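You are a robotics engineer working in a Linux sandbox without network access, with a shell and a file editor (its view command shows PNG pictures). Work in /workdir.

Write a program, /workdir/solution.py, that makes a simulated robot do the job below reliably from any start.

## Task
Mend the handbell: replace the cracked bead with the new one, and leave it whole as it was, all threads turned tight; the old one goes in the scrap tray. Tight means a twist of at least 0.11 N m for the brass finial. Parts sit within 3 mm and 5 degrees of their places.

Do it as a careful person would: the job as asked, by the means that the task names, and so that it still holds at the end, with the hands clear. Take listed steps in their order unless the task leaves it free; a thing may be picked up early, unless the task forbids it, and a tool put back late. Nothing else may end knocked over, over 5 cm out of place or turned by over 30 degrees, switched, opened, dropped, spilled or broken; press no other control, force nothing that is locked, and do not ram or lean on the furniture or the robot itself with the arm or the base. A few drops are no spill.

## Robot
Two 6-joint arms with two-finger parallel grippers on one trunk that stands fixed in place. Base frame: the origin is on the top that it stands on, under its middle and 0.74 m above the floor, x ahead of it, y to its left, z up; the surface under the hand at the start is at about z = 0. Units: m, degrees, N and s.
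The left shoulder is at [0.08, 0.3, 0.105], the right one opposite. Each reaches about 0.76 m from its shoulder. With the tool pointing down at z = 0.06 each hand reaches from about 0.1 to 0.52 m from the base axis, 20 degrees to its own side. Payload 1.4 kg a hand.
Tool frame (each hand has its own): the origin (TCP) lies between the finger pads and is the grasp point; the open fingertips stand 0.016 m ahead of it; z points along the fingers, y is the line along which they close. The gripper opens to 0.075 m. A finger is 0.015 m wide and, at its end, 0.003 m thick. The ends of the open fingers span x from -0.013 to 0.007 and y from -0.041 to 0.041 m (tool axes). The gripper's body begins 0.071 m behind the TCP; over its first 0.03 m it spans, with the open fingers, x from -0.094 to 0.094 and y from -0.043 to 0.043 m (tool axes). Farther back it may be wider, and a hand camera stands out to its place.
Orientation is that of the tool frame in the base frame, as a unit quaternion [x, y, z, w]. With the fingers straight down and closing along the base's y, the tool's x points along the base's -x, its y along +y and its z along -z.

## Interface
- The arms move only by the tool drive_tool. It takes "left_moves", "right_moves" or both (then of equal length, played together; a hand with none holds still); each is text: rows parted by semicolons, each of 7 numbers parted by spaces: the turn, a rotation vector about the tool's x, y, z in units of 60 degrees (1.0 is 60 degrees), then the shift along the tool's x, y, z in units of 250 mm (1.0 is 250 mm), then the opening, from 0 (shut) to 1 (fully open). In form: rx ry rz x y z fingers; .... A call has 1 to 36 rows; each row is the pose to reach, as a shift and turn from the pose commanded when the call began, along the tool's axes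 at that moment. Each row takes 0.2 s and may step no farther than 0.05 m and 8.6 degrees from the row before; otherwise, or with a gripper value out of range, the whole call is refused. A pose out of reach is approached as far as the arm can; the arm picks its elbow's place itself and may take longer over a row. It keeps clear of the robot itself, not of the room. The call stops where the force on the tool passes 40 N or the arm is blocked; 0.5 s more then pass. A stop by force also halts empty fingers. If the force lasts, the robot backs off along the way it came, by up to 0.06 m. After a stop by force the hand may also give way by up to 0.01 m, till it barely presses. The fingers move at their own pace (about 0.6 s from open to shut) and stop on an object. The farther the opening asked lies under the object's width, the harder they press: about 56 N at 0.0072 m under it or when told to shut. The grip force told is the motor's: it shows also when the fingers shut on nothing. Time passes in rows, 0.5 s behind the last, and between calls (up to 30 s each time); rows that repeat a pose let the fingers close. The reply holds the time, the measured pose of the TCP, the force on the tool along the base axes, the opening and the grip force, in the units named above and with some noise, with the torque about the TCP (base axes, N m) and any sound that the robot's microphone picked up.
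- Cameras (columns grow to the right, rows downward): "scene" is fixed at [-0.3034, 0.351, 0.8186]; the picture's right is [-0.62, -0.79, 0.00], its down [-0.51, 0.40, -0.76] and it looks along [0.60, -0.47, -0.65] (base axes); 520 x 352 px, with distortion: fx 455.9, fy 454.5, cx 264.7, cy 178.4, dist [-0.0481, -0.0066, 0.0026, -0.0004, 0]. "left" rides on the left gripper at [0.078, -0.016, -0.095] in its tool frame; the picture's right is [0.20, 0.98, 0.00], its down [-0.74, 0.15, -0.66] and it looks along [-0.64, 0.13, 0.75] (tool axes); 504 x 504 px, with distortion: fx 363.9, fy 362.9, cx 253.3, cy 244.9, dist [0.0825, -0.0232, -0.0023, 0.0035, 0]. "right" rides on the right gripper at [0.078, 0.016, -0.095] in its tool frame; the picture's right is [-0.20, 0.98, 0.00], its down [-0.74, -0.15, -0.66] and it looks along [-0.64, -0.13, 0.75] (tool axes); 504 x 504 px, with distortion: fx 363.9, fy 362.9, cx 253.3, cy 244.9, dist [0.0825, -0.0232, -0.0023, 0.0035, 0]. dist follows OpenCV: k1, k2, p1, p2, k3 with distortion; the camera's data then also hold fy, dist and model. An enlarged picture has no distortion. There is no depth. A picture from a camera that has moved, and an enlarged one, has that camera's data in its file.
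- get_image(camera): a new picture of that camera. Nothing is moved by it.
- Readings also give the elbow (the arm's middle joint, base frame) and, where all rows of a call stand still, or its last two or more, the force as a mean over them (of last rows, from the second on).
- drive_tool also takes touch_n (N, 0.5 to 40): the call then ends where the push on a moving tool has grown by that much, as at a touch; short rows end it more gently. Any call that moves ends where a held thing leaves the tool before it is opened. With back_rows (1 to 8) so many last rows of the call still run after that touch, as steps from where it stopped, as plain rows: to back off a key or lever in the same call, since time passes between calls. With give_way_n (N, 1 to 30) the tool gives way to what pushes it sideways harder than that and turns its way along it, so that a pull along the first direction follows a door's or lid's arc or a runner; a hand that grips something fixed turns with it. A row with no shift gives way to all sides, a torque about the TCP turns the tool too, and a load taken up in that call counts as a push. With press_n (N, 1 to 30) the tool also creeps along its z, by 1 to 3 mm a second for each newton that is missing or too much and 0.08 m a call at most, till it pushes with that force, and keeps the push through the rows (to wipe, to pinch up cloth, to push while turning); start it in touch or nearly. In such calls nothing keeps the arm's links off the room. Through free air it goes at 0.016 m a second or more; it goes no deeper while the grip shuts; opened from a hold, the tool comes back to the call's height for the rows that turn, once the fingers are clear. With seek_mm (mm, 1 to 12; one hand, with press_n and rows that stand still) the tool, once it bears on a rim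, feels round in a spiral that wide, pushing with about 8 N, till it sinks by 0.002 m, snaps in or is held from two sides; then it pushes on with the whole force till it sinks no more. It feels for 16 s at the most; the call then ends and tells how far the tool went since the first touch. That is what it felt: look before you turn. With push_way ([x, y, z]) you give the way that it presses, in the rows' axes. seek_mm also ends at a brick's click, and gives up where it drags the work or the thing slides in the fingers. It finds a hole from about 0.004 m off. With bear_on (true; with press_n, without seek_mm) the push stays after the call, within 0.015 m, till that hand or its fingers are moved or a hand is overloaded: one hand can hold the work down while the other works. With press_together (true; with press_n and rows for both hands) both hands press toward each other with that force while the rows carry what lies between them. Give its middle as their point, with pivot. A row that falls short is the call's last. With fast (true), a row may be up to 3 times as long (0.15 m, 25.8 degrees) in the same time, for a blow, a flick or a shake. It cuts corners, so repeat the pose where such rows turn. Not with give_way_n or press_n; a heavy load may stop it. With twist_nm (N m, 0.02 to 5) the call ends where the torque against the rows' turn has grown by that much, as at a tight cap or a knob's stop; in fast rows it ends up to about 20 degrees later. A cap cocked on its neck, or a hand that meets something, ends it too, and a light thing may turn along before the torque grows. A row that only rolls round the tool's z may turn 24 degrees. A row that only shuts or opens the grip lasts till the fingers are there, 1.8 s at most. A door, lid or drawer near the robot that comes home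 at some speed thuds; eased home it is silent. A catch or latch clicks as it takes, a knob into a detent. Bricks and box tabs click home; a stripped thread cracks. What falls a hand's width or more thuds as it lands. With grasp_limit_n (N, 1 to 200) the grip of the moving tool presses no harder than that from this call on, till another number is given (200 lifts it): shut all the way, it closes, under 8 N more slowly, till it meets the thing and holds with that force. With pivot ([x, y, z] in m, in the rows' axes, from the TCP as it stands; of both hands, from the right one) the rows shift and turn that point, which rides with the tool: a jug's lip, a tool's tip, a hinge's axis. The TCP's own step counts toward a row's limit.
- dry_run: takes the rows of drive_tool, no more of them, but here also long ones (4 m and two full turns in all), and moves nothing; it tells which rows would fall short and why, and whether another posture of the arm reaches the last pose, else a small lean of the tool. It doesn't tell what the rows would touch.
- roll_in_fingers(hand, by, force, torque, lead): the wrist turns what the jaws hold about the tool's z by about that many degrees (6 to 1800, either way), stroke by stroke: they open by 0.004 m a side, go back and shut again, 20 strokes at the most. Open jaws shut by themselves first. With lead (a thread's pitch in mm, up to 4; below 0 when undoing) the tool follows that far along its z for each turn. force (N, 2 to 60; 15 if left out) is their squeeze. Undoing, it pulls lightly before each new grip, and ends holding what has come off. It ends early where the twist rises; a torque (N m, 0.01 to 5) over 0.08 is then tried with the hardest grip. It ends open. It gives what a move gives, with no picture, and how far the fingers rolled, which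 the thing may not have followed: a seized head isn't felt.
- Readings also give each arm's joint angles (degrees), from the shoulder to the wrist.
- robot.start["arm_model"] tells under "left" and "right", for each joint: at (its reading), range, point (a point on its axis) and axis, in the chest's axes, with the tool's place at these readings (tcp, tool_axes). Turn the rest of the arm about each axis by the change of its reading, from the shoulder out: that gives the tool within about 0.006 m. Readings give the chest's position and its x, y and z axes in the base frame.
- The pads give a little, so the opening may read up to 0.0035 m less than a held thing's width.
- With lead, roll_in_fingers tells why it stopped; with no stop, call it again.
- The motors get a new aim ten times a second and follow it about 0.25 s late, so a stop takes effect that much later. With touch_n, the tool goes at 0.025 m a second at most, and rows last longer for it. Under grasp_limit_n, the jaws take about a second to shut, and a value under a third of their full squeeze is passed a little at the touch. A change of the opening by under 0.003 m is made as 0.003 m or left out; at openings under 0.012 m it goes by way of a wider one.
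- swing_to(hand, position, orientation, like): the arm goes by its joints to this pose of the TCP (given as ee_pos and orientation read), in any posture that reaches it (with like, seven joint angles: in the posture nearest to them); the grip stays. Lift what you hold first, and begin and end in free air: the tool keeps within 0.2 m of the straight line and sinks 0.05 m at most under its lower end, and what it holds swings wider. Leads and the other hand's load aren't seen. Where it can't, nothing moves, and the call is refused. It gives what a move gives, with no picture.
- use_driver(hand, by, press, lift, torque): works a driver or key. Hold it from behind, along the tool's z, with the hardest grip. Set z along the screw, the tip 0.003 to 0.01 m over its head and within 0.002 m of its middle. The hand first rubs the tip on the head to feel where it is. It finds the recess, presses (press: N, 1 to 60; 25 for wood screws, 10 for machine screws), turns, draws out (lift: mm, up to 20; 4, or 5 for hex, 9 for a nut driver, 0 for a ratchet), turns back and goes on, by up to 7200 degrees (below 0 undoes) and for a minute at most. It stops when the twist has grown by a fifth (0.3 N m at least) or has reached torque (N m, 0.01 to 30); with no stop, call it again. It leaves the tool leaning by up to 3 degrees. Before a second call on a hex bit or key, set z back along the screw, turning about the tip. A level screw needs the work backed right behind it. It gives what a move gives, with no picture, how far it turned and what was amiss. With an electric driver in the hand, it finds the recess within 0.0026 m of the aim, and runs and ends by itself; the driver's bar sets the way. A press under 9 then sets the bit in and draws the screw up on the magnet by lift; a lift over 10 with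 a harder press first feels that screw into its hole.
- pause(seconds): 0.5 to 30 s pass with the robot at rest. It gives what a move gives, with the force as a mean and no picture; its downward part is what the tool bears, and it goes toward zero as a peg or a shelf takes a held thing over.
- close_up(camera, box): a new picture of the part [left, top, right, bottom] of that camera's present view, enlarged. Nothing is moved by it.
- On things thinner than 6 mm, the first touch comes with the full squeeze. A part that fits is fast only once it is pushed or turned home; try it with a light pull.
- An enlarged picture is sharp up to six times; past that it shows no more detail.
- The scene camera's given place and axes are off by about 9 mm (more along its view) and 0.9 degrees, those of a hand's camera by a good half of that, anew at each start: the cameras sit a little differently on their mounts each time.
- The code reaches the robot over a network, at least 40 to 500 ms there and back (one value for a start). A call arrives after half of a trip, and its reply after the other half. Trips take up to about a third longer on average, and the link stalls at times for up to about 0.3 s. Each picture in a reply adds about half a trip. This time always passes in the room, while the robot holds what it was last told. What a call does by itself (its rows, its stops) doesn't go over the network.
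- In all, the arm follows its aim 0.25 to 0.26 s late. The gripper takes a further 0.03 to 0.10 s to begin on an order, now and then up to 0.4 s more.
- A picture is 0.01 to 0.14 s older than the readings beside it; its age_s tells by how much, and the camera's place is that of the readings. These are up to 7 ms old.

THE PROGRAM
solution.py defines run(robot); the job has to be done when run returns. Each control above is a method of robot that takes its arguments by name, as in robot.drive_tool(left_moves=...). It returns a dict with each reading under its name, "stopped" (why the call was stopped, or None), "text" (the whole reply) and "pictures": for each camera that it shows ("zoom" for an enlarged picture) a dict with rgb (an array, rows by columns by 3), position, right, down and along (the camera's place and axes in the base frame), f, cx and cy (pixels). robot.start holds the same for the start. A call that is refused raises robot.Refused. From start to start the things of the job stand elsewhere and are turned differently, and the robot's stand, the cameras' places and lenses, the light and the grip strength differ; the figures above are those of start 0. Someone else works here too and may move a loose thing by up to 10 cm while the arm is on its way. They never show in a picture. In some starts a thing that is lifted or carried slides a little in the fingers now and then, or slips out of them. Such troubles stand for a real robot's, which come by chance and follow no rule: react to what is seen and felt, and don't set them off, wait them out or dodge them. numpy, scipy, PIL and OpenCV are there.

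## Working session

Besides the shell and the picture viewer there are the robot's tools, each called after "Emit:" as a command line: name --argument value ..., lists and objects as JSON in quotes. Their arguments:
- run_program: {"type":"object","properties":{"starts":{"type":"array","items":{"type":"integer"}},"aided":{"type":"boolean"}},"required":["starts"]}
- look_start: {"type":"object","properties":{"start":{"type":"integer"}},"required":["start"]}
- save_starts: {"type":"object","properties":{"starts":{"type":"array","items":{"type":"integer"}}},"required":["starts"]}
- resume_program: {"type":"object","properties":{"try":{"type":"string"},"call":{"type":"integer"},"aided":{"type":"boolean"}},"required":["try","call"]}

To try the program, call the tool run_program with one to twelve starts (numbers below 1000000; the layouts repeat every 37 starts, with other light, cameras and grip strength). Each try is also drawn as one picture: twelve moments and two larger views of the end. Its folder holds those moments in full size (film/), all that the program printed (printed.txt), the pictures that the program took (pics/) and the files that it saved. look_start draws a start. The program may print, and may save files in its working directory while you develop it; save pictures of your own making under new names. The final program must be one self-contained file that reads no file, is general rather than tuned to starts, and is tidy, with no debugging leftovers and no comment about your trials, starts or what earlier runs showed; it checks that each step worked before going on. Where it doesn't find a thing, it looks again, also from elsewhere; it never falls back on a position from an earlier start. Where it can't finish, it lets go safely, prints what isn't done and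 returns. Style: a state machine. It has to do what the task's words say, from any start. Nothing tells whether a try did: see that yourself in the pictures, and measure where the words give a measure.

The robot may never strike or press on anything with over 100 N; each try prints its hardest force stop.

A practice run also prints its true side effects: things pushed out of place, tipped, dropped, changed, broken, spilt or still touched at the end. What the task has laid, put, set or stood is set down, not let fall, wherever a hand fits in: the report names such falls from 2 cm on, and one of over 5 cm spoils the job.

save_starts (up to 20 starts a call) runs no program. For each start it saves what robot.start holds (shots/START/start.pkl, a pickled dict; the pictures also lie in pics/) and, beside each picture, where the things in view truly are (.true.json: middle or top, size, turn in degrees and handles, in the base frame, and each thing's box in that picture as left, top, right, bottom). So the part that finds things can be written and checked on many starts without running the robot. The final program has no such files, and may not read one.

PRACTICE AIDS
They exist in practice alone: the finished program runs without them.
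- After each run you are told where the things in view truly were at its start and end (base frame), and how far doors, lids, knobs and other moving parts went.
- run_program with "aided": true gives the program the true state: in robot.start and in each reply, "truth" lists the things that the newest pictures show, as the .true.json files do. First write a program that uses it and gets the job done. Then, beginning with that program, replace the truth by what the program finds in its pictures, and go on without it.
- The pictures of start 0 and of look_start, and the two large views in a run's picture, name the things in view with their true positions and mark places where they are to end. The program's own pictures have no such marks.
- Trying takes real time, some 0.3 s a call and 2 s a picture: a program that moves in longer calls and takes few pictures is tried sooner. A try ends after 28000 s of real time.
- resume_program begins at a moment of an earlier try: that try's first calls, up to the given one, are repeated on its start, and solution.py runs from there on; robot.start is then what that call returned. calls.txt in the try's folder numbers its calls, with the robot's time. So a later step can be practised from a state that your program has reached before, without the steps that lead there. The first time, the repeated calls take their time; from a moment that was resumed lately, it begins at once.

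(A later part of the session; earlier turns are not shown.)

```bash
cd /workdir; cat > survey.py <<'E'
import json,pickle,glob,numpy as np
for s in range(37):
    T={}
    for c in ['scene','left','right']:
        for t in json.load(open(f'shots/{s}/pics/000_{c}.true.json'))['things']:
            T[(t['name'],tuple(t.get('centre',t.get('top'))))]=t
    st=pickle.load(open(f'shots/{s}/start.pkl','rb'))
    def g(n):
        return [(k[1],v.get('yaw')) for k,v in T.items() if k[0]==n]
    b=g('brass bell')
    stack=sorted([(k[1][2],k[0][:6],v['size'][0],v['size'][2]) for k,v in T.items() if b and k[1][:2]==b[0][0][:2] and k[0]!='brass bell'])
    print(s,'bell',b,'new',g('new bead'),'scrap',g('scrap'),'leaf',g('leaflet'))
    print('    ',stack)
    print('    ',sorted(set(k[0] for k in T if not b or k[1][:2]!=b[0][0][:2])), st['pictures']['scene']['position'], st['left_ee_pos'],st['right_ee_pos'])
print(st.keys()); print(st['arm_model']); print(st['text']); print({k:v for k,v in st['pictures']['left'].items() if k!='rgb'})
E
python survey.py
```

```text
0 bell [((0.236, -0.077, 0.077), -141.0)] new [((0.241, -0.168, 0.012), -82.0)] scrap [((0.39, 0.11, 0.004), -90.0)] leaf [((0.511, -0.223, 0.133), -81.0)]
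     [(0.074, 'cracke', 0.027, 0.024), (0.091, 'silver', 0.02, 0.01), (0.108, 'green ', 0.021, 0.025), (0.128, 'orange', 0.025, 0.015), (0.141, 'silver', 0.02, 0.01), (0.158, 'brass ', 0.024, 0.024)]
     ['blue stone', 'leaflet', 'new bead', 'red stone', 'scrap', 'teal stone', 'white stone'] [-0.3034  0.351   0.8186] [0.4, 0.2966, 0.1303] [0.3991, -0.2969, 0.1305]
1 bell [((0.26, -0.14, 0.077), -117.0)] new [((0.211, -0.167, 0.012), -90.0)] scrap [((0.36, 0.048, 0.004), 126.0)] leaf [((0.548, -0.033, 0.133), -90.0), ((0.594, 0.69, 0.133), -90.0)]
     [(0.074, 'cracke', 0.027, 0.024), (0.091, 'silver', 0.02, 0.01), (0.108, 'green ', 0.021, 0.025), (0.128, 'orange', 0.025, 0.015), (0.158, 'brass ', 0.024, 0.024)]
     ['leaflet', 'new bead', 'pink bead stock jar', 'scrap', 'scrap tray', 'teal stone'] [-0.0033  0.1963  0.9533] [0.3997, 0.2966, 0.1224] [0.3993, -0.2967, 0.1307]
2 bell [((0.168, -0.027, 0.077), 4.0)] new [((0.26, -0.129, 0.012), -34.0)] scrap [((0.127, 0.141, 0.004), -45.0)] leaf [((0.447, 0.126, 0.133), -54.0)]
     [(0.074, 'cracke', 0.027, 0.024), (0.091, 'silver', 0.02, 0.01), (0.108, 'green ', 0.021, 0.025), (0.128, 'orange', 0.025, 0.015), (0.141, 'silver', 0.02, 0.01), (0.158, 'brass ', 0.024, 0.024)]
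     ['leaflet', 'new bead', 'pink bead stock jar', 'scrap', 'scrap tray'] [-0.3413  0.1607  0.7042] [0.3093, 0.2969, 0.1814] [0.3992, -0.2963, 0.1304]
3 bell [((0.337, -0.097, 0.077), -151.0)] new [((0.308, -0.19, 0.012), -121.0)] scrap [((0.285, 0.037, 0.004), 43.0)] leaf [((0.598, 0.046, 0.133), -91.0), ((0.594, 0.64, 0.133), -90.0)]
     [(0.074, 'cracke', 0.027, 0.024), (0.091, 'silver', 0.02, 0.01), (0.108, 'green ', 0.021, 0.025), (0.128, 'orange', 0.025, 0.015), (0.158, 'brass ', 0.024, 0.024)]
     ['blue stone', 'leaflet', 'new bead', 'pink bead stock jar', 'scrap', 'scrap tray', 'teal stone'] [0.0857 0.2054 0.9627] [0.3997, 0.2962, 0.1299] [0.3998, -0.2964, 0.1307]
4 bell [((0.319, -0.358, 0.077), -107.0)] new [((0.237, -0.369, 0.012), -58.0)] scrap [((0.311, -0.165, 0.004), -172.0)] leaf [((0.519, -0.244, 0.133), -82.0), ((0.594, 0.54, 0.133), -90.0)]
     [(0.074, 'cracke', 0.027, 0.024), (0.091, 'silver', 0.02, 0.01), (0.108, 'green ', 0.021, 0.025), (0.128, 'orange', 0.025, 0.015), (0.141, 'silver', 0.02, 0.01), (0.158, 'brass ', 0.024, 0.024)]
     ['blue stone', 'leaflet', 'new bead', 'scrap', 'scrap tray', 'teal stone'] [-0.1988  0.5271  0.6915] [0.3994, 0.2965, 0.1294] [0.3993, -0.2976, 0.1316]
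5 bell [((0.193, -0.095, 0.077), -168.0)] new [((0.121, -0.145, 0.012), -129.0)] scrap [((0.29, 0.06, 0.004), -90.0)] leaf [((0.516, -0.185, 0.133), -94.0), ((0.544, 0.54, 0.133), -90.0)]
     [(0.074, 'cracke', 0.027, 0.024), (0.108, 'green ', 0.021, 0.025), (0.128, 'orange', 0.025, 0.015), (0.158, 'brass ', 0.024, 0.024)]
     ['blue stone', 'leaflet', 'new bead', 'red stone', 'scrap', 'scrap tray', 'teal stone', 'white stone'] [-0.1195  0.6661  1.1721] [0.3998, 0.2965, 0.1215] [0.3997, -0.2969, 0.1307]
6 bell [((0.242, -0.097, 0.077), -57.0)] new [((0.224, -0.218, 0.012), -80.0)] scrap [((0.24, 0.16, 0.004), -90.0)] leaf [((0.452, -0.106, 0.133), -80.0), ((0.494, 0.64, 0.133), -90.0)]
     [(0.074, 'cracke', 0.027, 0.024), (0.091, 'silver', 0.02, 0.01), (0.108, 'green ', 0.021, 0.025), (0.128, 'orange', 0.025, 0.015), (0.141, 'silver', 0.02, 0.01), (0.158, 'brass ', 0.024, 0.024)]
     ['leaflet', 'new bead', 'pink bead stock jar', 'scrap', 'scrap tray', 'teal stone'] [-0.2496  0.5375  0.6316] [0.399, 0.2961, 0.117] [0.3087, -0.2964, 0.1303]
7 bell [((0.131, -0.046, 0.077), -145.0)] new [((0.097, -0.176, 0.012), -117.0)] scrap [((0.304, -0.12, 0.004), -176.0)] leaf [((0.491, -0.126, 0.133), -90.0), ((0.494, 0.54, 0.133), -90.0)]
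     [(0.074, 'cracke', 0.027, 0.024), (0.091, 'silver', 0.02, 0.01), (0.108, 'green ', 0.021, 0.025), (0.128, 'orange', 0.025, 0.015), (0.141, 'silver', 0.02, 0.01), (0.158, 'brass ', 0.024, 0.024)]
     ['leaflet', 'new bead', 'pink bead stock jar', 'scrap', 'scrap tray', 'teal stone'] [-0.2003  0.4614  0.8664] [0.3975, 0.2958, 0.1319] [0.3895, -0.2194, 0.1309]
8 bell [((0.165, -0.074, 0.077), -73.0)] new [((0.237, -0.087, 0.012), -56.0)] scrap [((0.34, 0.11, 0.004), -90.0)] leaf [((0.546, -0.168, 0.133), -94.0)]
     [(0.074, 'cracke', 0.027, 0.024), (0.091, 'silver', 0.02, 0.01), (0.108, 'green ', 0.021, 0.025), (0.128, 'orange', 0.025, 0.015), (0.141, 'silver', 0.02, 0.01), (0.158, 'brass ', 0.024, 0.024)]
     ['blue stone', 'leaflet', 'new bead', 'red stone', 'scrap', 'scrap tray', 'teal stone', 'white stone'] [-0.2396  0.5405  0.7469] [0.3992, 0.2959, 0.1218] [0.4, -0.297, 0.1301]
9 bell [((0.176, -0.064, 0.077), -72.0)] new [((0.256, -0.214, 0.012), -74.0)] scrap [] leaf [((0.598, -0.253, 0.133), -106.0)]
     [(0.074, 'cracke', 0.027, 0.024), (0.091, 'silver', 0.02, 0.01), (0.108, 'green ', 0.021, 0.025), (0.128, 'orange', 0.025, 0.015), (0.141, 'silver', 0.02, 0.01), (0.158, 'brass ', 0.024, 0.024)]
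     ['blue stone', 'gilt collar', 'leaflet', 'new bead', 'red stone', 'teal stone', 'white stone'] [0.1977 0.6391 0.7783] [0.3998, 0.2963, 0.1169] [0.3993, -0.2974, 0.1304]
10 bell [((0.291, -0.102, 0.077), -83.0)] new [((0.288, -0.153, 0.012), -68.0)] scrap [((0.37, 0.052, 0.004), 131.0)] leaf []
     [(0.074, 'cracke', 0.027, 0.024), (0.091, 'silver', 0.02, 0.01), (0.108, 'green ', 0.021, 0.025), (0.128, 'orange', 0.025, 0.015), (0.141, 'silver', 0.02, 0.01), (0.158, 'brass ', 0.024, 0.024)]
     ['blue stone', 'new bead', 'red stone', 'scrap', 'scrap tray', 'teal stone', 'white stone'] [-0.158  -0.3406  0.7962] [0.3997, 0.2963, 0.1278] [0.4, -0.2966, 0.1309]
11 bell [((0.309, -0.102, 0.077), -76.0)] new [((0.312, -0.213, 0.012), -53.0)] scrap [((0.231, 0.042, 0.004), 74.0)] leaf [((0.516, -0.027, 0.133), -87.0), ((0.544, 0.64, 0.133), -90.0)]
     [(0.074, 'cracke', 0.027, 0.024), (0.091, 'silver', 0.02, 0.01), (0.108, 'green ', 0.021, 0.025), (0.128, 'orange', 0.025, 0.015), (0.141, 'silver', 0.02, 0.01), (0.158, 'brass ', 0.024, 0.024)]
     ['leaflet', 'new bead', 'pink bead stock jar', 'scrap', 'scrap tray', 'teal stone'] [-0.2664  0.4731  0.6728] [0.3993, 0.2965, 0.1315] [0.3997, -0.2966, 0.1307]
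12 bell [((0.267, -0.19, 0.077), -112.0)] new [((0.241, -0.372, 0.012), -69.0)] scrap [((0.29, 0.01, 0.004), -90.0)] leaf [((0.429, -0.312, 0.133), -90.0), ((0.544, 0.49, 0.133), -90.0)]
     [(0.074, 'cracke', 0.027, 0.024), (0.108, 'green ', 0.021, 0.025), (0.128, 'orange', 0.025, 0.015), (0.158, 'brass ', 0.024, 0.024)]
     ['blue stone', 'gilt collar', 'leaflet', 'new bead', 'red stone', 'scrap', 'scrap tray', 'teal stone', 'white stone'] [-0.2867  0.6285  1.0854] [0.3999, 0.2963, 0.1156] [0.3087, -0.2967, 0.1304]
13 bell [((0.357, -0.206, 0.077), -87.0)] new [((0.412, -0.276, 0.012), -72.0)] scrap [((0.213, -0.079, 0.004), 72.0)] leaf [((0.551, -0.135, 0.133), -89.0), ((0.544, 0.54, 0.133), -90.0)]
     [(0.074, 'cracke', 0.027, 0.024), (0.091, 'silver', 0.02, 0.01), (0.108, 'green ', 0.021, 0.025), (0.128, 'orange', 0.025, 0.015), (0.141, 'silver', 0.02, 0.01), (0.158, 'brass ', 0.024, 0.024)]
     ['blue stone', 'gilt collar', 'leaflet', 'new bead', 'scrap', 'scrap tray', 'teal stone', 'white stone'] [-0.3159  0.4805  0.6944] [0.3997, 0.2961, 0.1307] [0.3994, -0.2965, 0.1308]
14 bell [((0.284, -0.028, 0.077), -44.0)] new [((0.293, -0.217, 0.012), -65.0)] scrap [((0.141, -0.042, 0.004), -35.0)] leaf [((0.485, -0.145, 0.133), -86.0), ((0.494, 0.59, 0.133), -90.0)]
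     [(0.074, 'cracke', 0.027, 0.024), (0.091, 'silver', 0.02, 0.01), (0.108, 'green ', 0.021, 0.025), (0.128, 'orange', 0.025, 0.015), (0.141, 'silver', 0.02, 0.01), (0.158, 'brass ', 0.024, 0.024)]
     ['leaflet', 'new bead', 'pink bead stock jar', 'scrap', 'scrap tray'] [-0.1326  0.6379  0.7337] [0.3995, 0.2964, 0.1234] [0.3892, -0.2198, 0.1308]
15 bell [((0.314, -0.095, 0.077), 178.0)] new [((0.3, -0.19, 0.012), -123.0)] scrap [((0.33, 0.093, 0.004), 64.0)] leaf []
     [(0.074, 'cracke', 0.027, 0.024), (0.091, 'silver', 0.02, 0.01), (0.108, 'green ', 0.021, 0.025), (0.128, 'orange', 0.025, 0.015), (0.141, 'silver', 0.02, 0.01), (0.158, 'brass ', 0.024, 0.024)]
     ['blue stone', 'new bead', 'red stone', 'scrap', 'scrap tray', 'teal stone', 'white stone'] [-0.0678 -0.3653  0.8108] [0.3989, 0.2958, 0.1175] [0.3992, -0.296, 0.1308]
16 bell [((0.31, -0.081, 0.077), -69.0)] new [((0.254, -0.168, 0.012), -64.0)] scrap [((0.373, 0.099, 0.004), 74.0)] leaf [((0.574, 0.108, 0.133), -87.0)]
     [(0.074, 'cracke', 0.027, 0.024), (0.091, 'silver', 0.02, 0.01), (0.108, 'green ', 0.021, 0.025), (0.128, 'orange', 0.025, 0.015), (0.158, 'brass ', 0.024, 0.024)]
     ['blue stone', 'leaflet', 'new bead', 'pink bead stock jar', 'scrap', 'scrap tray', 'teal stone', 'white stone'] [0.0728 0.2186 0.9675] [0.3992, 0.2964, 0.1314] [0.3971, -0.2966, 0.1295]
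17 bell [((0.306, -0.084, 0.077), -76.0)] new [((0.352, -0.137, 0.012), -75.0)] scrap [((0.276, 0.044, 0.004), 149.0)] leaf [((0.539, 0.059, 0.133), -78.0), ((0.594, 0.64, 0.133), -90.0)]
     [(0.074, 'cracke', 0.027, 0.024), (0.091, 'silver', 0.02, 0.01), (0.108, 'green ', 0.021, 0.025), (0.128, 'orange', 0.025, 0.015), (0.158, 'brass ', 0.024, 0.024)]
     ['gilt collar', 'leaflet', 'new bead', 'pink bead stock jar', 'red stone', 'scrap', 'scrap tray', 'teal stone'] [0.0402 0.0943 0.9656] [0.3989, 0.296, 0.1317] [0.3996, -0.2966, 0.1307]
18 bell [((0.197, -0.035, 0.077), -126.0)] new [((0.306, -0.193, 0.012), -70.0)] scrap [((0.34, 0.06, 0.004), -90.0)] leaf [((0.573, -0.117, 0.133), -81.0)]
     [(0.074, 'cracke', 0.027, 0.024), (0.091, 'silver', 0.02, 0.01), (0.108, 'green ', 0.021, 0.025), (0.128, 'orange', 0.025, 0.015), (0.141, 'silver', 0.02, 0.01), (0.158, 'brass ', 0.024, 0.024)]
     ['blue stone', 'leaflet', 'new bead', 'red stone', 'scrap', 'scrap tray', 'teal stone', 'white stone'] [-0.1214  0.5213  0.8212] [0.399, 0.2962, 0.117] [0.3996, -0.2973, 0.1311]
19 bell [((0.251, -0.084, 0.077), -123.0)] new [((0.195, -0.042, 0.012), -84.0)] scrap [] leaf [((0.526, 0.034, 0.133), -94.0)]
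     [(0.074, 'cracke', 0.027, 0.024), (0.108, 'green ', 0.021, 0.025), (0.128, 'orange', 0.025, 0.015), (0.158, 'brass ', 0.024, 0.024)]
     ['blue stone', 'leaflet', 'new bead', 'pink bead stock jar', 'red stone', 'scrap tray', 'teal stone', 'white stone'] [-0.5126  1.0888  1.0362] [0.3996, 0.2965, 0.1303] [0.3996, -0.2969, 0.1308]
20 bell [((0.242, 0.015, 0.077), -87.0)] new [((0.209, -0.209, 0.012), -77.0)] scrap [((0.122, -0.088, 0.004), -117.0)] leaf [((0.446, -0.056, 0.133), -98.0), ((0.494, 0.64, 0.133), -90.0)]
     [(0.074, 'cracke', 0.027, 0.024), (0.108, 'green ', 0.021, 0.025), (0.128, 'orange', 0.025, 0.015), (0.158, 'brass ', 0.024, 0.024)]
     ['gilt collar', 'leaflet', 'new bead', 'pink bead stock jar', 'red stone', 'scrap', 'scrap tray', 'white stone'] [-0.1005 -0.023   1.0297] [0.3995, 0.2964, 0.1294] [0.3086, -0.2968, 0.1304]
21 bell [((0.137, -0.087, 0.077), -67.0)] new [((0.225, -0.13, 0.012), -121.0)] scrap [((0.36, 0.009, 0.004), -149.0)] leaf [((0.55, -0.062, 0.133), -90.0), ((0.544, 0.69, 0.133), -90.0)]
     [(0.074, 'cracke', 0.027, 0.024), (0.091, 'silver', 0.02, 0.01), (0.108, 'green ', 0.021, 0.025), (0.128, 'orange', 0.025, 0.015), (0.141, 'silver', 0.02, 0.01), (0.158, 'brass ', 0.024, 0.024)]
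     ['leaflet', 'new bead', 'pink bead stock jar', 'scrap', 'scrap tray'] [-0.2068  0.4359  0.8216] [0.3995, 0.2965, 0.1223] [0.399, -0.2975, 0.1306]
22 bell [((0.124, -0.084, 0.077), -47.0)] new [((0.221, -0.116, 0.012), -90.0)] scrap [((0.381, -0.071, 0.004), -95.0)] leaf [((0.587, -0.035, 0.133), -89.0)]
     [(0.074, 'cracke', 0.027, 0.024), (0.108, 'green ', 0.021, 0.025), (0.128, 'orange', 0.025, 0.015), (0.158, 'brass ', 0.024, 0.024)]
     ['blue stone', 'leaflet', 'new bead', 'pink bead stock jar', 'red stone', 'scrap', 'scrap tray', 'teal stone', 'white stone'] [-0.1509  0.7088  1.1153] [0.3964, 0.2966, 0.1316] [0.3996, -0.2967, 0.1308]
23 bell [((0.332, -0.199, 0.077), -163.0)] new [((0.327, -0.27, 0.012), -113.0)] scrap [((0.351, -0.031, 0.004), 34.0)] leaf [((0.576, -0.158, 0.133), -91.0), ((0.594, 0.59, 0.133), -90.0)]
     [(0.074, 'cracke', 0.027, 0.024), (0.108, 'green ', 0.021, 0.025), (0.128, 'orange', 0.025, 0.015), (0.158, 'brass ', 0.024, 0.024)]
     ['blue stone', 'gilt collar', 'leaflet', 'new bead', 'pink bead stock jar', 'red stone', 'scrap', 'scrap tray', 'teal stone', 'white stone'] [ 0.0333 -0.0452  1.0184] [0.3992, 0.2963, 0.1185] [0.3994, -0.2973, 0.131]
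24 bell [((0.143, -0.11, 0.077), -113.0)] new [] scrap [((0.34, 0.06, 0.004), -90.0)] leaf [((0.515, -0.201, 0.133), -85.0), ((0.594, 0.54, 0.133), -90.0)]
     [(0.074, 'cracke', 0.027, 0.024), (0.091, 'silver', 0.02, 0.01), (0.108, 'green ', 0.021, 0.025), (0.128, 'orange', 0.025, 0.015), (0.141, 'silver', 0.02, 0.01), (0.158, 'brass ', 0.024, 0.024)]
     ['blue stone', 'leaflet', 'red stone', 'scrap', 'scrap tray', 'teal stone', 'white stone'] [-0.2302  0.4787  0.8456] [0.3996, 0.2963, 0.1231] [0.3994, -0.2964, 0.1306]
25 bell [((0.189, 0.015, 0.077), -83.0)] new [((0.293, -0.111, 0.012), -92.0)] scrap [((0.426, 0.081, 0.004), 24.0)] leaf []
     [(0.074, 'cracke', 0.027, 0.024), (0.091, 'silver', 0.02, 0.01), (0.108, 'green ', 0.021, 0.025), (0.128, 'orange', 0.025, 0.015), (0.141, 'silver', 0.02, 0.01), (0.158, 'brass ', 0.024, 0.024)]
     ['blue stone', 'new bead', 'red stone', 'scrap', 'scrap tray', 'teal stone', 'white stone'] [-0.0783 -0.382   0.8751] [0.3999, 0.2964, 0.1147] [0.3998, -0.2965, 0.1305]
26 bell [((0.151, -0.116, 0.077), -75.0)] new [((0.247, -0.254, 0.012), -70.0)] scrap [((0.24, 0.06, 0.004), -90.0)] leaf [((0.447, -0.122, 0.133), -101.0), ((0.5, 0.54, 0.133), -89.0)]
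     [(0.074, 'cracke', 0.027, 0.024), (0.108, 'green ', 0.021, 0.025), (0.128, 'orange', 0.025, 0.015), (0.158, 'brass ', 0.024, 0.024)]
     ['leaflet', 'new bead', 'pink bead stock jar', 'red stone', 'scrap', 'scrap tray'] [-0.0815  0.236   0.9846] [0.3994, 0.2964, 0.1301] [0.309, -0.2971, 0.1305]
27 bell [((0.103, -0.133, 0.077), -97.0)] new [((0.131, -0.212, 0.012), -127.0)] scrap [((0.29, 0.06, 0.004), -90.0)] leaf [((0.453, -0.193, 0.133), -89.0)]
     [(0.074, 'cracke', 0.027, 0.024), (0.091, 'silver', 0.02, 0.01), (0.108, 'green ', 0.021, 0.025), (0.128, 'orange', 0.025, 0.015), (0.141, 'silver', 0.02, 0.01), (0.158, 'brass ', 0.024, 0.024)]
     ['blue stone', 'leaflet', 'new bead', 'red stone', 'scrap', 'teal stone', 'white stone'] [-0.2413 -0.4241  0.9013] [0.3995, 0.2963, 0.1294] [0.3087, -0.2969, 0.1304]
28 bell [((0.192, -0.023, 0.077), -64.0)] new [((0.304, -0.221, 0.012), -92.0)] scrap [((0.39, 0.11, 0.004), -90.0)] leaf [((0.602, -0.121, 0.133), -76.0)]
     [(0.074, 'cracke', 0.027, 0.024), (0.108, 'green ', 0.021, 0.025), (0.128, 'orange', 0.025, 0.015), (0.141, 'silver', 0.02, 0.01), (0.158, 'brass ', 0.024, 0.024)]
     ['blue stone', 'leaflet', 'new bead', 'red stone', 'scrap', 'scrap tray', 'teal stone', 'white stone'] [-0.5938  0.6327  0.8756] [0.3991, 0.2962, 0.1199] [0.3974, -0.2964, 0.1319]
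29 bell [((0.229, -0.119, 0.077), -77.0)] new [((0.278, -0.205, 0.012), -58.0)] scrap [((0.334, 0.02, 0.004), 3.0)] leaf [((0.534, 0.003, 0.133), -85.0), ((0.544, 0.64, 0.133), -90.0)]
     [(0.074, 'cracke', 0.027, 0.024), (0.108, 'green ', 0.021, 0.025), (0.128, 'orange', 0.025, 0.015), (0.158, 'brass ', 0.024, 0.024)]
     ['gilt collar', 'leaflet', 'new bead', 'pink bead stock jar', 'scrap', 'scrap tray', 'teal stone', 'white stone'] [-0.004   0.1151  0.9807] [0.3992, 0.2966, 0.1303] [0.3995, -0.2973, 0.1309]
30 bell [((0.117, -0.06, 0.077), -41.0)] new [((0.184, -0.243, 0.012), -101.0)] scrap [((0.34, 0.01, 0.004), -90.0)] leaf [((0.511, -0.285, 0.133), -99.0)]
     [(0.074, 'cracke', 0.027, 0.024), (0.091, 'silver', 0.02, 0.01), (0.108, 'green ', 0.021, 0.025), (0.128, 'orange', 0.025, 0.015), (0.141, 'silver', 0.02, 0.01), (0.158, 'brass ', 0.024, 0.024)]
     ['blue stone', 'gilt collar', 'leaflet', 'new bead', 'red stone', 'scrap', 'teal stone', 'white stone'] [-0.1771  0.6197  0.7128] [0.3994, 0.2962, 0.1307] [0.3997, -0.2964, 0.1307]
31 bell [((0.271, 0.189, 0.077), -87.0)] new [((0.243, -0.025, 0.012), -81.0)] scrap [((0.135, 0.036, 0.004), 154.0)] leaf [((0.476, -0.047, 0.133), -96.0), ((0.494, 0.69, 0.133), -90.0)]
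     [(0.074, 'cracke', 0.027, 0.024), (0.108, 'green ', 0.021, 0.025), (0.128, 'orange', 0.025, 0.015), (0.158, 'brass ', 0.024, 0.024)]
     ['leaflet', 'new bead', 'pink bead stock jar', 'red stone', 'scrap', 'scrap tray', 'white stone'] [-0.0346  0.0166  1.0421] [0.3995, 0.2965, 0.1295] [0.309, -0.2972, 0.13]
32 bell [((0.277, 0.064, 0.077), -82.0)] new [((0.268, -0.087, 0.012), -77.0)] scrap [((0.24, 0.21, 0.004), -90.0)] leaf [((0.459, 0.009, 0.133), -89.0)]
     [(0.074, 'cracke', 0.027, 0.024), (0.108, 'green ', 0.021, 0.025), (0.128, 'orange', 0.025, 0.015), (0.158, 'brass ', 0.024, 0.024)]
     ['blue stone', 'leaflet', 'new bead', 'pink bead stock jar', 'red stone', 'scrap', 'scrap tray', 'teal stone', 'white stone'] [-0.8009  1.1513  0.5627] [0.3997, 0.2963, 0.1224] [0.3997, -0.2969, 0.1306]
33 bell [((0.138, -0.105, 0.077), -92.0)] new [((0.216, -0.196, 0.012), -112.0)] scrap [((0.332, -0.024, 0.004), -31.0)] leaf [((0.619, -0.141, 0.133), -83.0)]
     [(0.074, 'cracke', 0.027, 0.024), (0.091, 'silver', 0.02, 0.01), (0.108, 'green ', 0.021, 0.025), (0.128, 'orange', 0.025, 0.015), (0.141, 'silver', 0.02, 0.01), (0.158, 'brass ', 0.024, 0.024)]
     ['blue stone', 'leaflet', 'new bead', 'pink bead stock jar', 'red stone', 'scrap', 'scrap tray', 'teal stone', 'white stone'] [-0.0872  0.4701  0.9429] [0.3991, 0.2969, 0.1326] [0.3993, -0.2961, 0.1309]
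34 bell [((0.309, -0.148, 0.077), -47.0)] new [((0.399, -0.174, 0.012), -72.0)] scrap [((0.42, 0.008, 0.004), -19.0)] leaf [((0.623, -0.148, 0.133), -84.0), ((0.644, 0.64, 0.133), -90.0)]
     [(0.074, 'cracke', 0.027, 0.024), (0.091, 'silver', 0.02, 0.01), (0.108, 'green ', 0.021, 0.025), (0.128, 'orange', 0.025, 0.015), (0.141, 'silver', 0.02, 0.01), (0.158, 'brass ', 0.024, 0.024)]
     ['blue stone', 'leaflet', 'new bead', 'pink bead stock jar', 'scrap', 'scrap tray', 'teal stone', 'white stone'] [0.0057 0.4527 0.8906] [0.3972, 0.2962, 0.1316] [0.4, -0.2968, 0.1306]
35 bell [((0.319, -0.315, 0.077), -30.0)] new [((0.403, -0.317, 0.012), -73.0)] scrap [((0.397, -0.123, 0.004), 22.0)] leaf [((0.61, -0.048, 0.133), -91.0), ((0.644, 0.54, 0.133), -90.0)]
     [(0.074, 'cracke', 0.027, 0.024), (0.108, 'green ', 0.021, 0.025), (0.128, 'orange', 0.025, 0.015), (0.158, 'brass ', 0.024, 0.024)]
     ['blue stone', 'gilt collar', 'leaflet', 'new bead', 'red stone', 'scrap', 'scrap tray', 'teal stone', 'white stone'] [-0.0043  0.7757  1.0214] [0.3969, 0.2963, 0.1315] [0.3996, -0.2973, 0.1307]
36 bell [((0.285, -0.104, 0.077), -155.0)] new [((0.139, -0.231, 0.012), -121.0)] scrap [((0.34, 0.06, 0.004), -90.0)] leaf [((0.551, -0.054, 0.133), -84.0)]
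     [(0.074, 'cracke', 0.027, 0.024), (0.108, 'green ', 0.021, 0.025), (0.128, 'orange', 0.025, 0.015), (0.141, 'silver', 0.02, 0.01), (0.158, 'brass ', 0.024, 0.024)]
     ['blue stone', 'leaflet', 'new bead', 'red stone', 'scrap', 'scrap tray', 'teal stone', 'white stone'] [-0.4073  0.5333  0.9809] [0.3995, 0.2963, 0.1303] [0.3996, -0.2969, 0.1306]
dict_keys(['stopped', 'text', 'time_s', 'left_ee_pos', 'left_orientation', 'left_ft_force', 'left_wrist_torque', 'left_grip_width', 'left_grasp_force', 'left_joint angles', 'left_elbow', 'right_ee_pos', 'right_orientation', 'right_ft_force', 'right_wrist_torque', 'right_grip_width', 'right_grasp_force', 'right_joint angles', 'right_elbow', 'chest position', 'chest axes', 'pictures', 'arm_model'])
{'left': {'at': [0.25, 24.86, 0.01, 72.96, 81.79, 89.42, 0.69], 'range': [[-148.0, 173.0], [-88.0, 118.0], [0.0, 0.0], [2.0, 175.0], [-88.0, 88.0], [2.0, 178.0], [-118.0, 118.0]], 'point': [[0.06, 0.3, -0.0409], [0.08, 0.2999, 0.0], [0.08, 0.2999, 0.0], [0.191, 0.2994, 0.2396], [0.4419, 0.2983, 0.2657], [0.4819, 0.2981, 0.192], [0.4426, 0.2979, 0.1564]], 'axis': [[0.0, 0.0, -1.0], [0.0044, 1.0, 0.0], [0.0, 0.0, 0.0], [0.0044, 1.0, 0.0], [0.0044, 1.0, 0.0], [1.0, -0.0044, 0.0069], [-0.0069, 0.0101, 0.9999]], 'slides': [False, False, False, False, False, False, False], 'tcp': [0.3995, 0.2963, 0.0251], 'tool_axes': [[-1.0, -0.0076, -0.0068], [-0.0075, 0.9999, -0.0102], [0.0069, -0.0101, -0.9999]]}, 'right': {'at': [0.26, 24.84, 0.0, 72.82, 81.88, 89.63, 0.79], 'range': [[-148.0, 173.0], [-88.0, 118.0], [0.0, 0.0], [2.0, 175.0], [-88.0, 88.0], [2.0, 178.0], [-118.0, 118.0]], 'point': [[0.06, -0.3, -0.0409], [0.08, -0.2999, 0.0], [0.08, -0.2999, 0.0], [0.1909, -0.2994, 0.2396], [0.4417, -0.2982, 0.2664], [0.4818, -0.2981, 0.1927], [0.4426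, -0.298, 0.1571]], 'axis': [[0.0, 0.0, 1.0], [-0.0045, 1.0, 0.0], [0.0, 0.0, 0.0], [-0.0045, 1.0, 0.0], [-0.0045, 1.0, 0.0], [-1.0, -0.0045, -0.0078], [0.0078, 0.0065, -0.9999]], 'slides': [False, False, False, False, False, False, False], 'tcp': [0.3996, -0.2968, 0.0257], 'tool_axes': [[-0.9999, 0.0093, -0.0077], [0.0092, 0.9999, 0.0066], [0.0078, 0.0065, -0.9999]]}}
time_s: 0.0
left_ee_pos: [0.3995, 0.2963, 0.1303]
left_orientation: [-0.003, 1.0, -0.005, 0.003]
left_ft_force: [-1.1, 0.6, -1.9]
left_wrist_torque: [-0.01, 0.01, 0.0]
left_grip_width: 0.0751
left_grasp_force: 0.0
left_joint angles: [0.3, 24.9, 0.0, 73.0, 81.8, 89.4, 0.7]
left_elbow: [0.1911, 0.299, 0.345]
right_ee_pos: [0.3996, -0.2969, 0.1306]
right_orientation: [0.004, 1.0, 0.004, 0.004]
right_ft_force: [0.5, 0.2, -0.2]
right_wrist_torque: [0.01, 0.01, 0.0]
right_grip_width: 0.0751
right_grasp_force: 0.1
right_joint angles: [0.3, 24.8, 0.0, 72.8, 81.9, 89.6, 0.8]
right_elbow: [0.1909, -0.299, 0.3449]
chest position: [0.0, 0.0001, 0.105]
chest axes: [[1.0, 0.0, 0.0], [0.0, 1.0, 0.0], [0.0, 0.0, 1.0]]
{'position': array([0.3211, 0.2802, 0.2246]), 'right': array([-0.2111,  0.9774, -0.0121]), 'down': array([0.7327, 0.1665, 0.6598]), 'along': array([ 0.6469,  0.1304, -0.7513]), 'f': 363.9, 'cx': 253.3, 'cy': 244.9, 'fy': 362.9, 'dist': array([ 0.0825, -0.0232, -0.0023,  0.0035,  0.    ]), 'model': 'radial', 'age_s': 0.107}
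```

```bash
cd /workdir; mkdir -p v; cat > mont.py <<'E'
import sys,cv2,numpy as np
def mont(ims,cols,out=None,labels=None):
    h=max(i.shape[0] for i in ims); w=max(i.shape[1] for i in ims)
    rows=(len(ims)+cols-1)//cols
    M=np.zeros((rows*h,cols*w,3),np.uint8)
    for k,i in enumerate(ims):
        i=i.copy()
        if labels: cv2.putText(i,str(labels[k]),(4,16),cv2.FONT_HERSHEY_SIMPLEX,0.55,(0,255,255),2)
        M[k//cols*h:k//cols*h+i.shape[0],k%cols*w:k%cols*w+i.shape[1]]=i
    if out: cv2.imwrite(out,M)
    return M
if __name__=='__main__':
    out=sys.argv[1]; cols=int(sys.argv[2]); sc=float(sys.argv[3])
    fs=sys.argv[4:]
    mont([cv2.resize(cv2.imread(f),None,fx=sc,fy=sc,interpolation=cv2.INTER_AREA) for f in fs],cols,out,[f.split('/')[-1][:-4] for f in fs])
E
python - <<'E'
from mont import *
for a in range(0,37,12):
    ss=list(range(a,min(37,a+12)))
    mont([cv2.imread(f'shots/{s}/pics/000_scene.png') for s in ss],3,f'v/scenes{a}.png',ss)
E
```

```text
(no output)
```

View /workdir/v/scenes0.png

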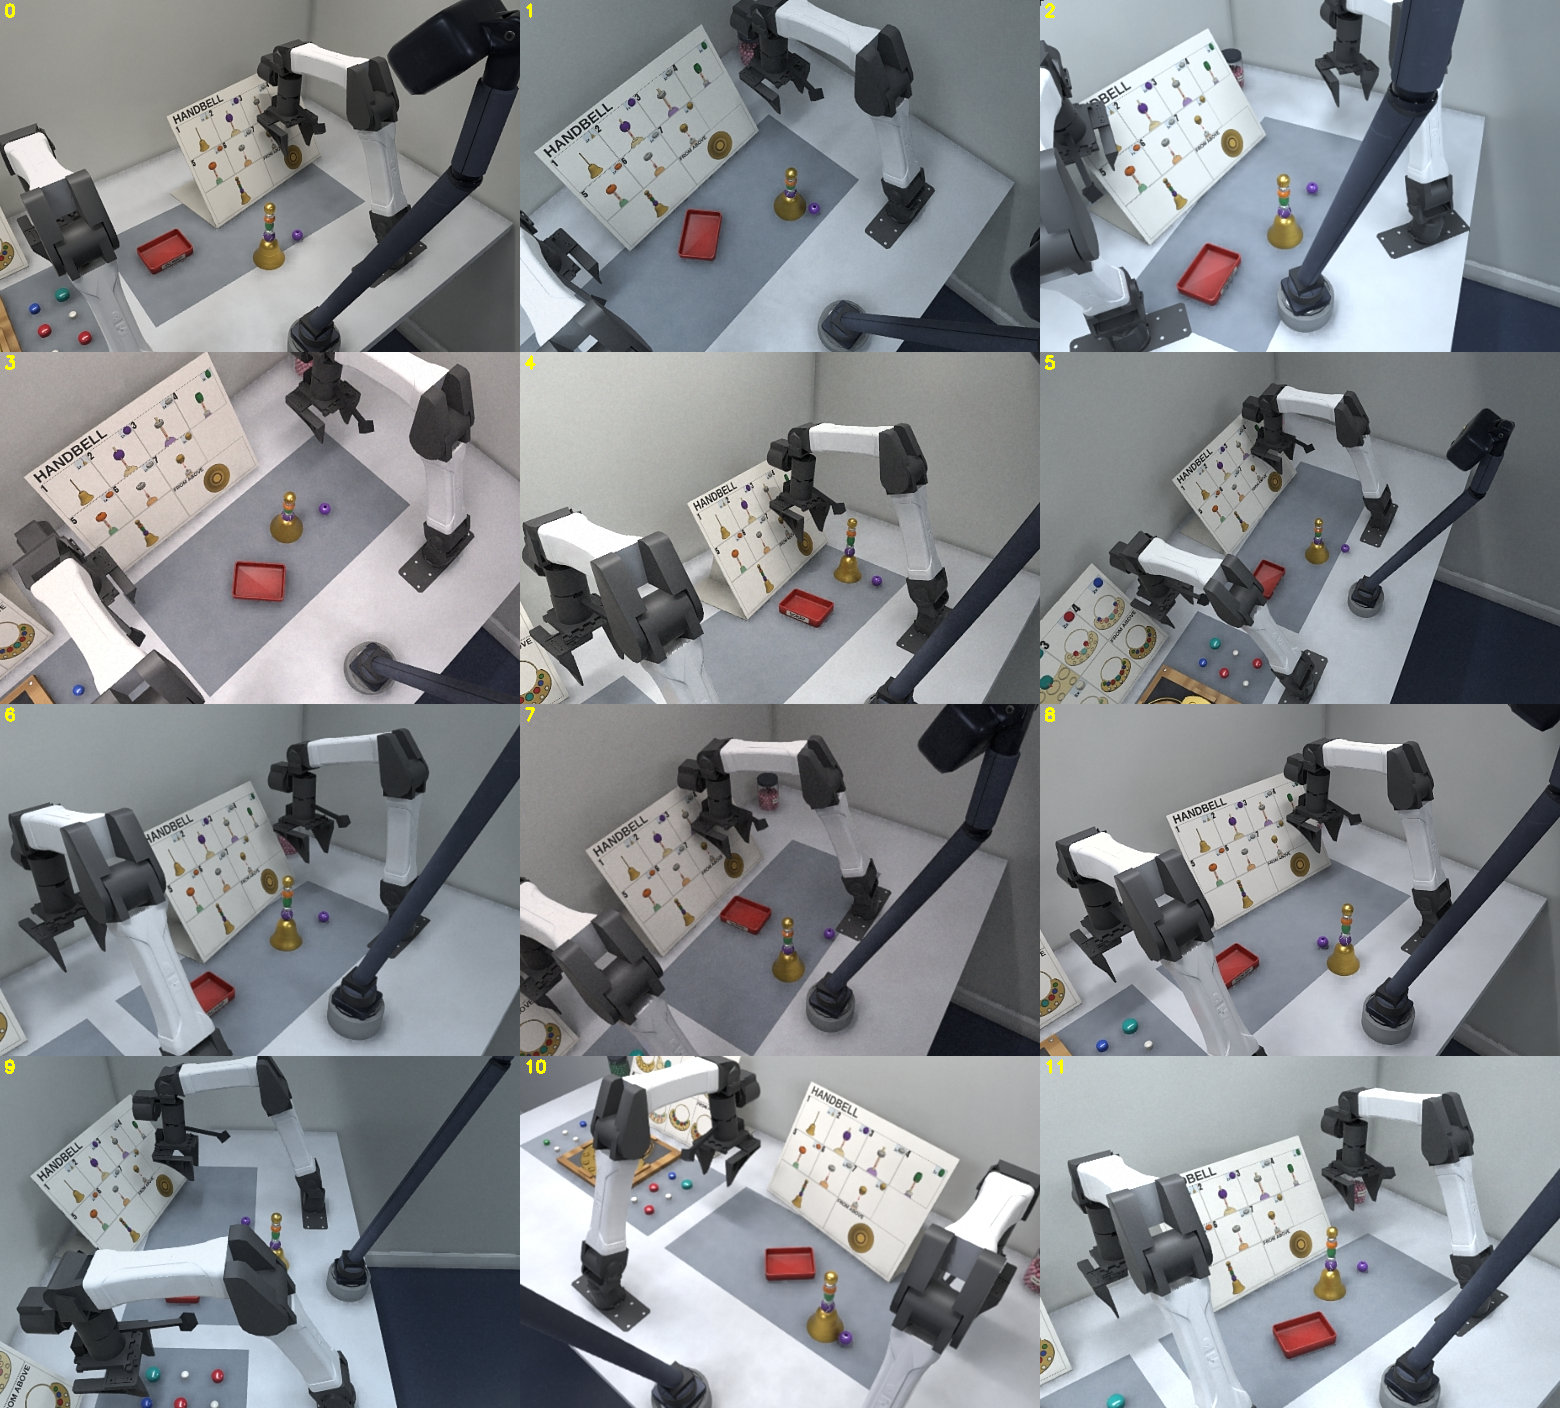

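View /workdir/v/scenes12.png

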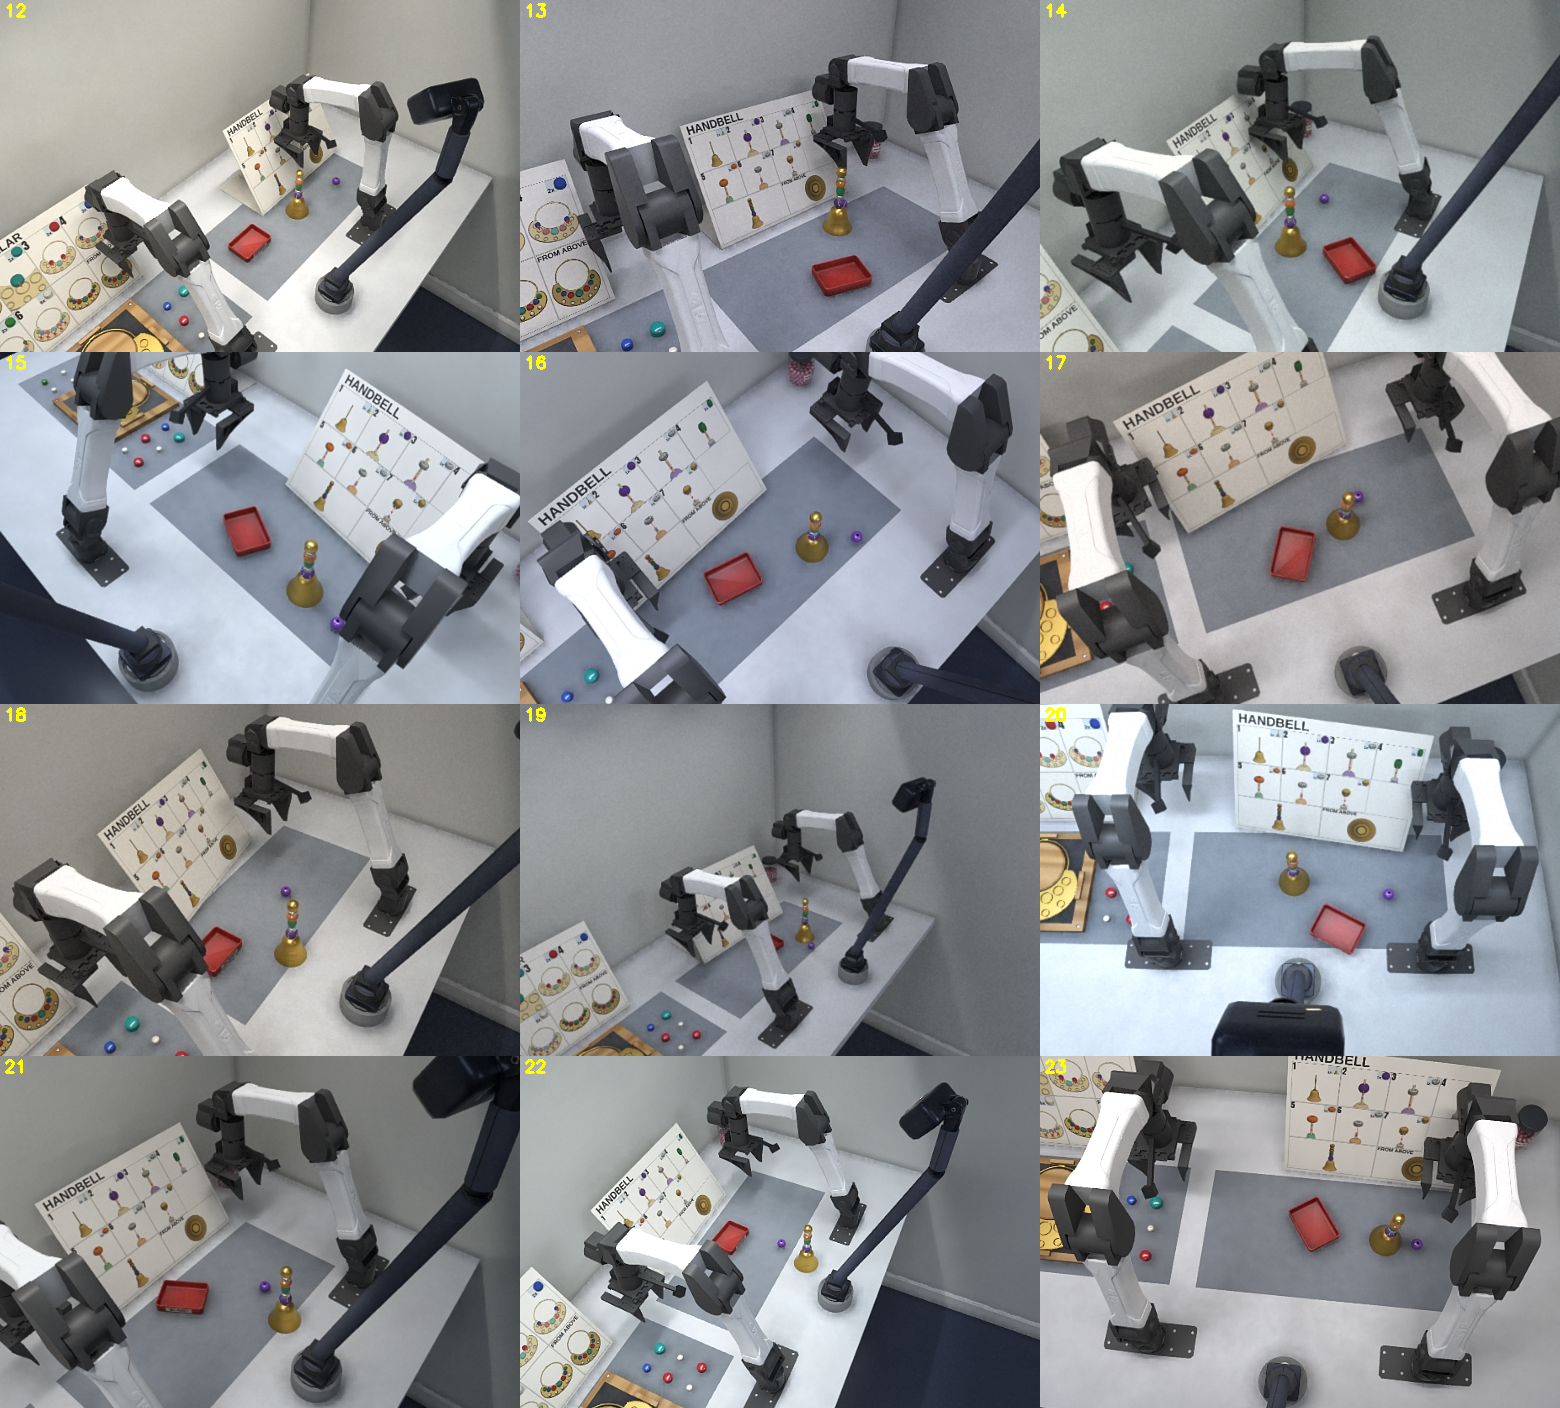

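View /workdir/v/scenes24.png

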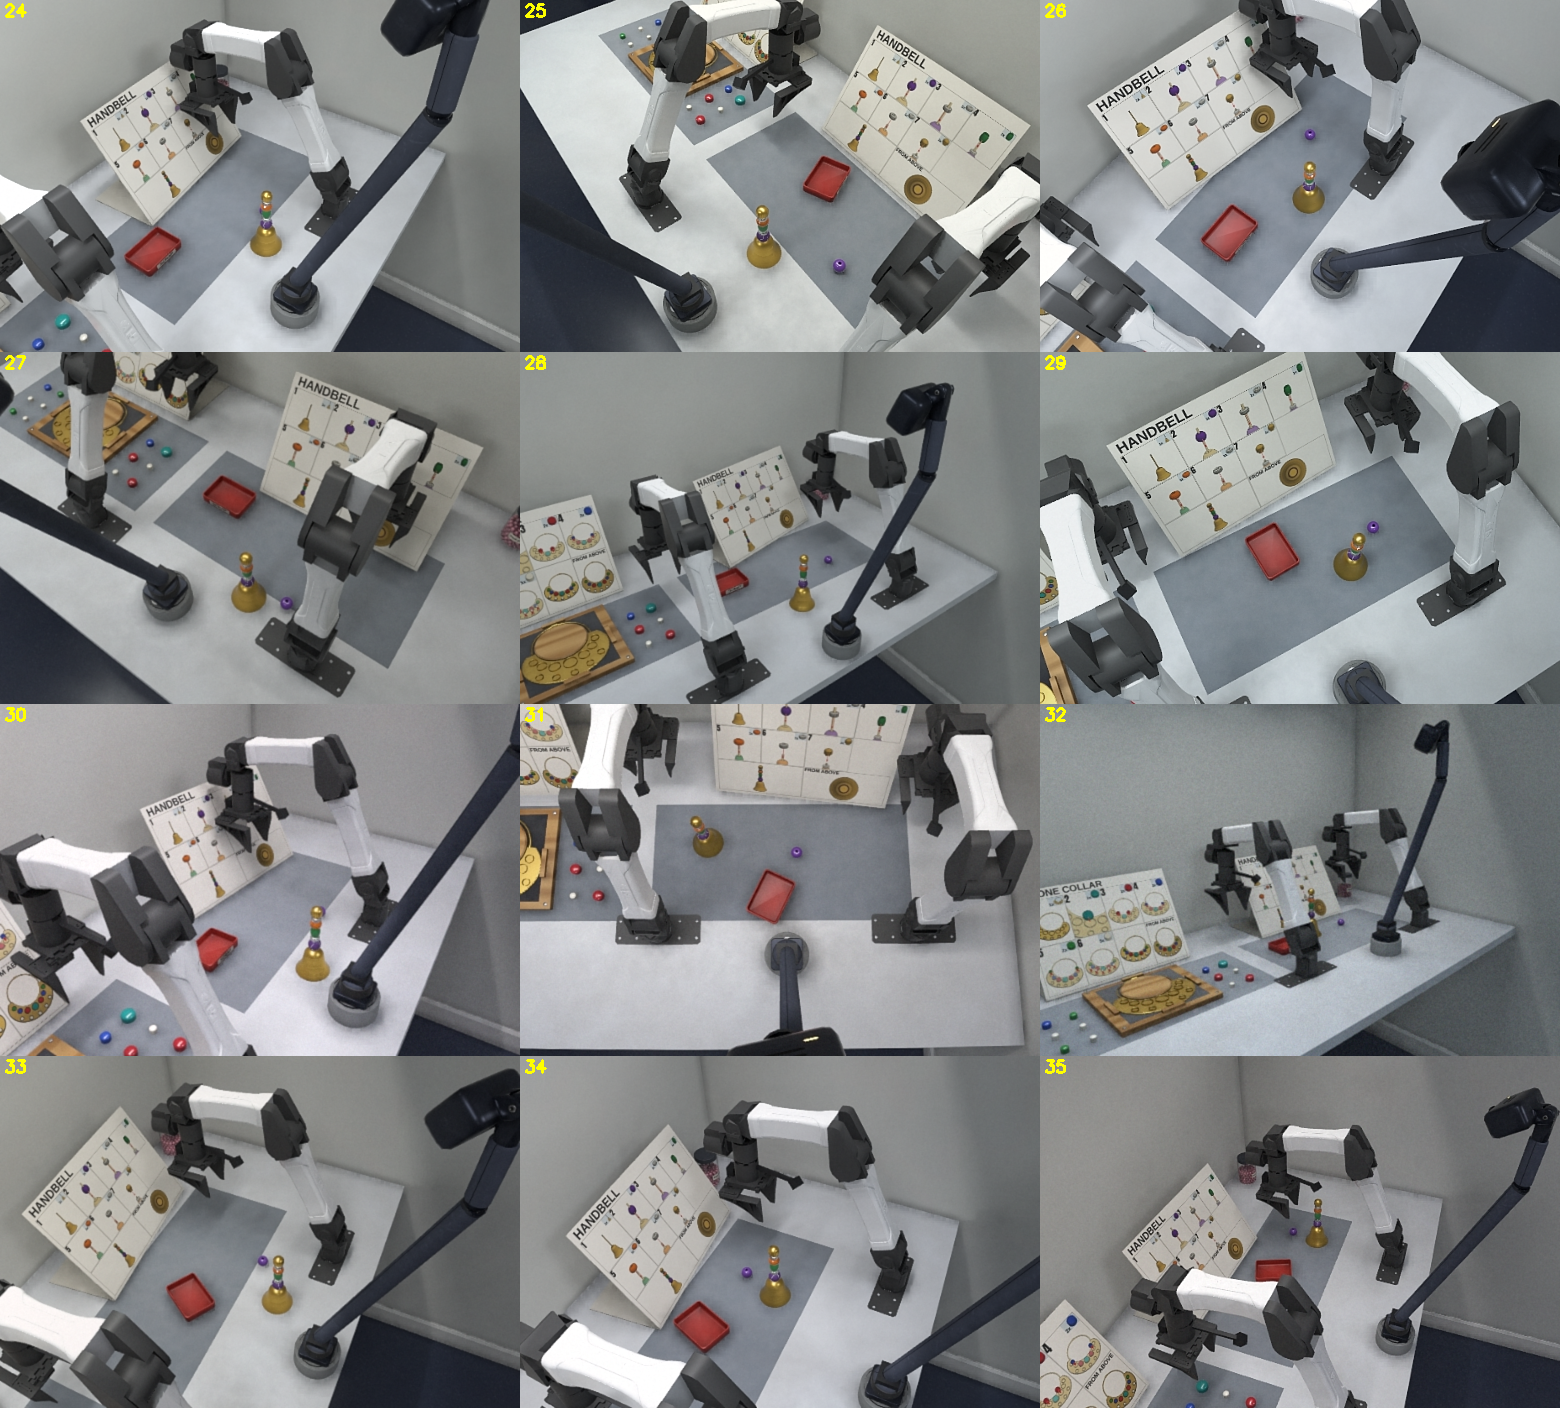

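```bash
cd /workdir; cat > solution.py <<'E'
import numpy as np
def proj(p,X):
    d=np.array(X)-p['position']; z=d@p['along']
    return np.array([p['cx']+p['f']*(d@p['right'])/z,p['cy']+p['f']*(d@p['down'])/z])
def run(robot):
    s=robot.start
    print(s.keys()); print(s['truth'])
    print([a for a in dir(robot)])
    T={t['name']:t for t in s['truth']}
    p=s['pictures']['scene']
    u=proj(p,T['brass bell']['centre'])
    r=robot.close_up(camera='scene',box=[int(u[0]-60),int(u[1]-50),int(u[0]+60),int(u[1]+50)])
    print(r['text'],{k:(v if k!='rgb' else v.shape) for k,v in r['pictures']['zoom'].items()})
    r=robot.close_up(camera='scene',box=[int(u[0]-25),int(u[1]-45),int(u[0]+25),int(u[1]+25)])
    print(r['text'],{k:(v if k!='rgb' else v.shape) for k,v in r['pictures']['zoom'].items()})
    b=T['leaflet']['box']
    r=robot.close_up(camera='scene',box=[120,30,290,150])
    r=robot.close_up(camera='scene',box=[130,100,300,220])
    r=robot.get_image(camera='right')
    print(r['text'],r.keys())
    r=robot.drive_tool(right_moves='0 0 0 0 0 -0.1 1;0 0 0 0 0 -0.2 1')
    print(r['text'],r.keys(),r['pictures'].keys())
    r=robot.dry_run(right_moves='0 0 0 0 0 -0.1 1;0 0 0 -2 0 -0.2 1')
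    print(r['text'],r.keys())
E
```

```text
(no output)
```

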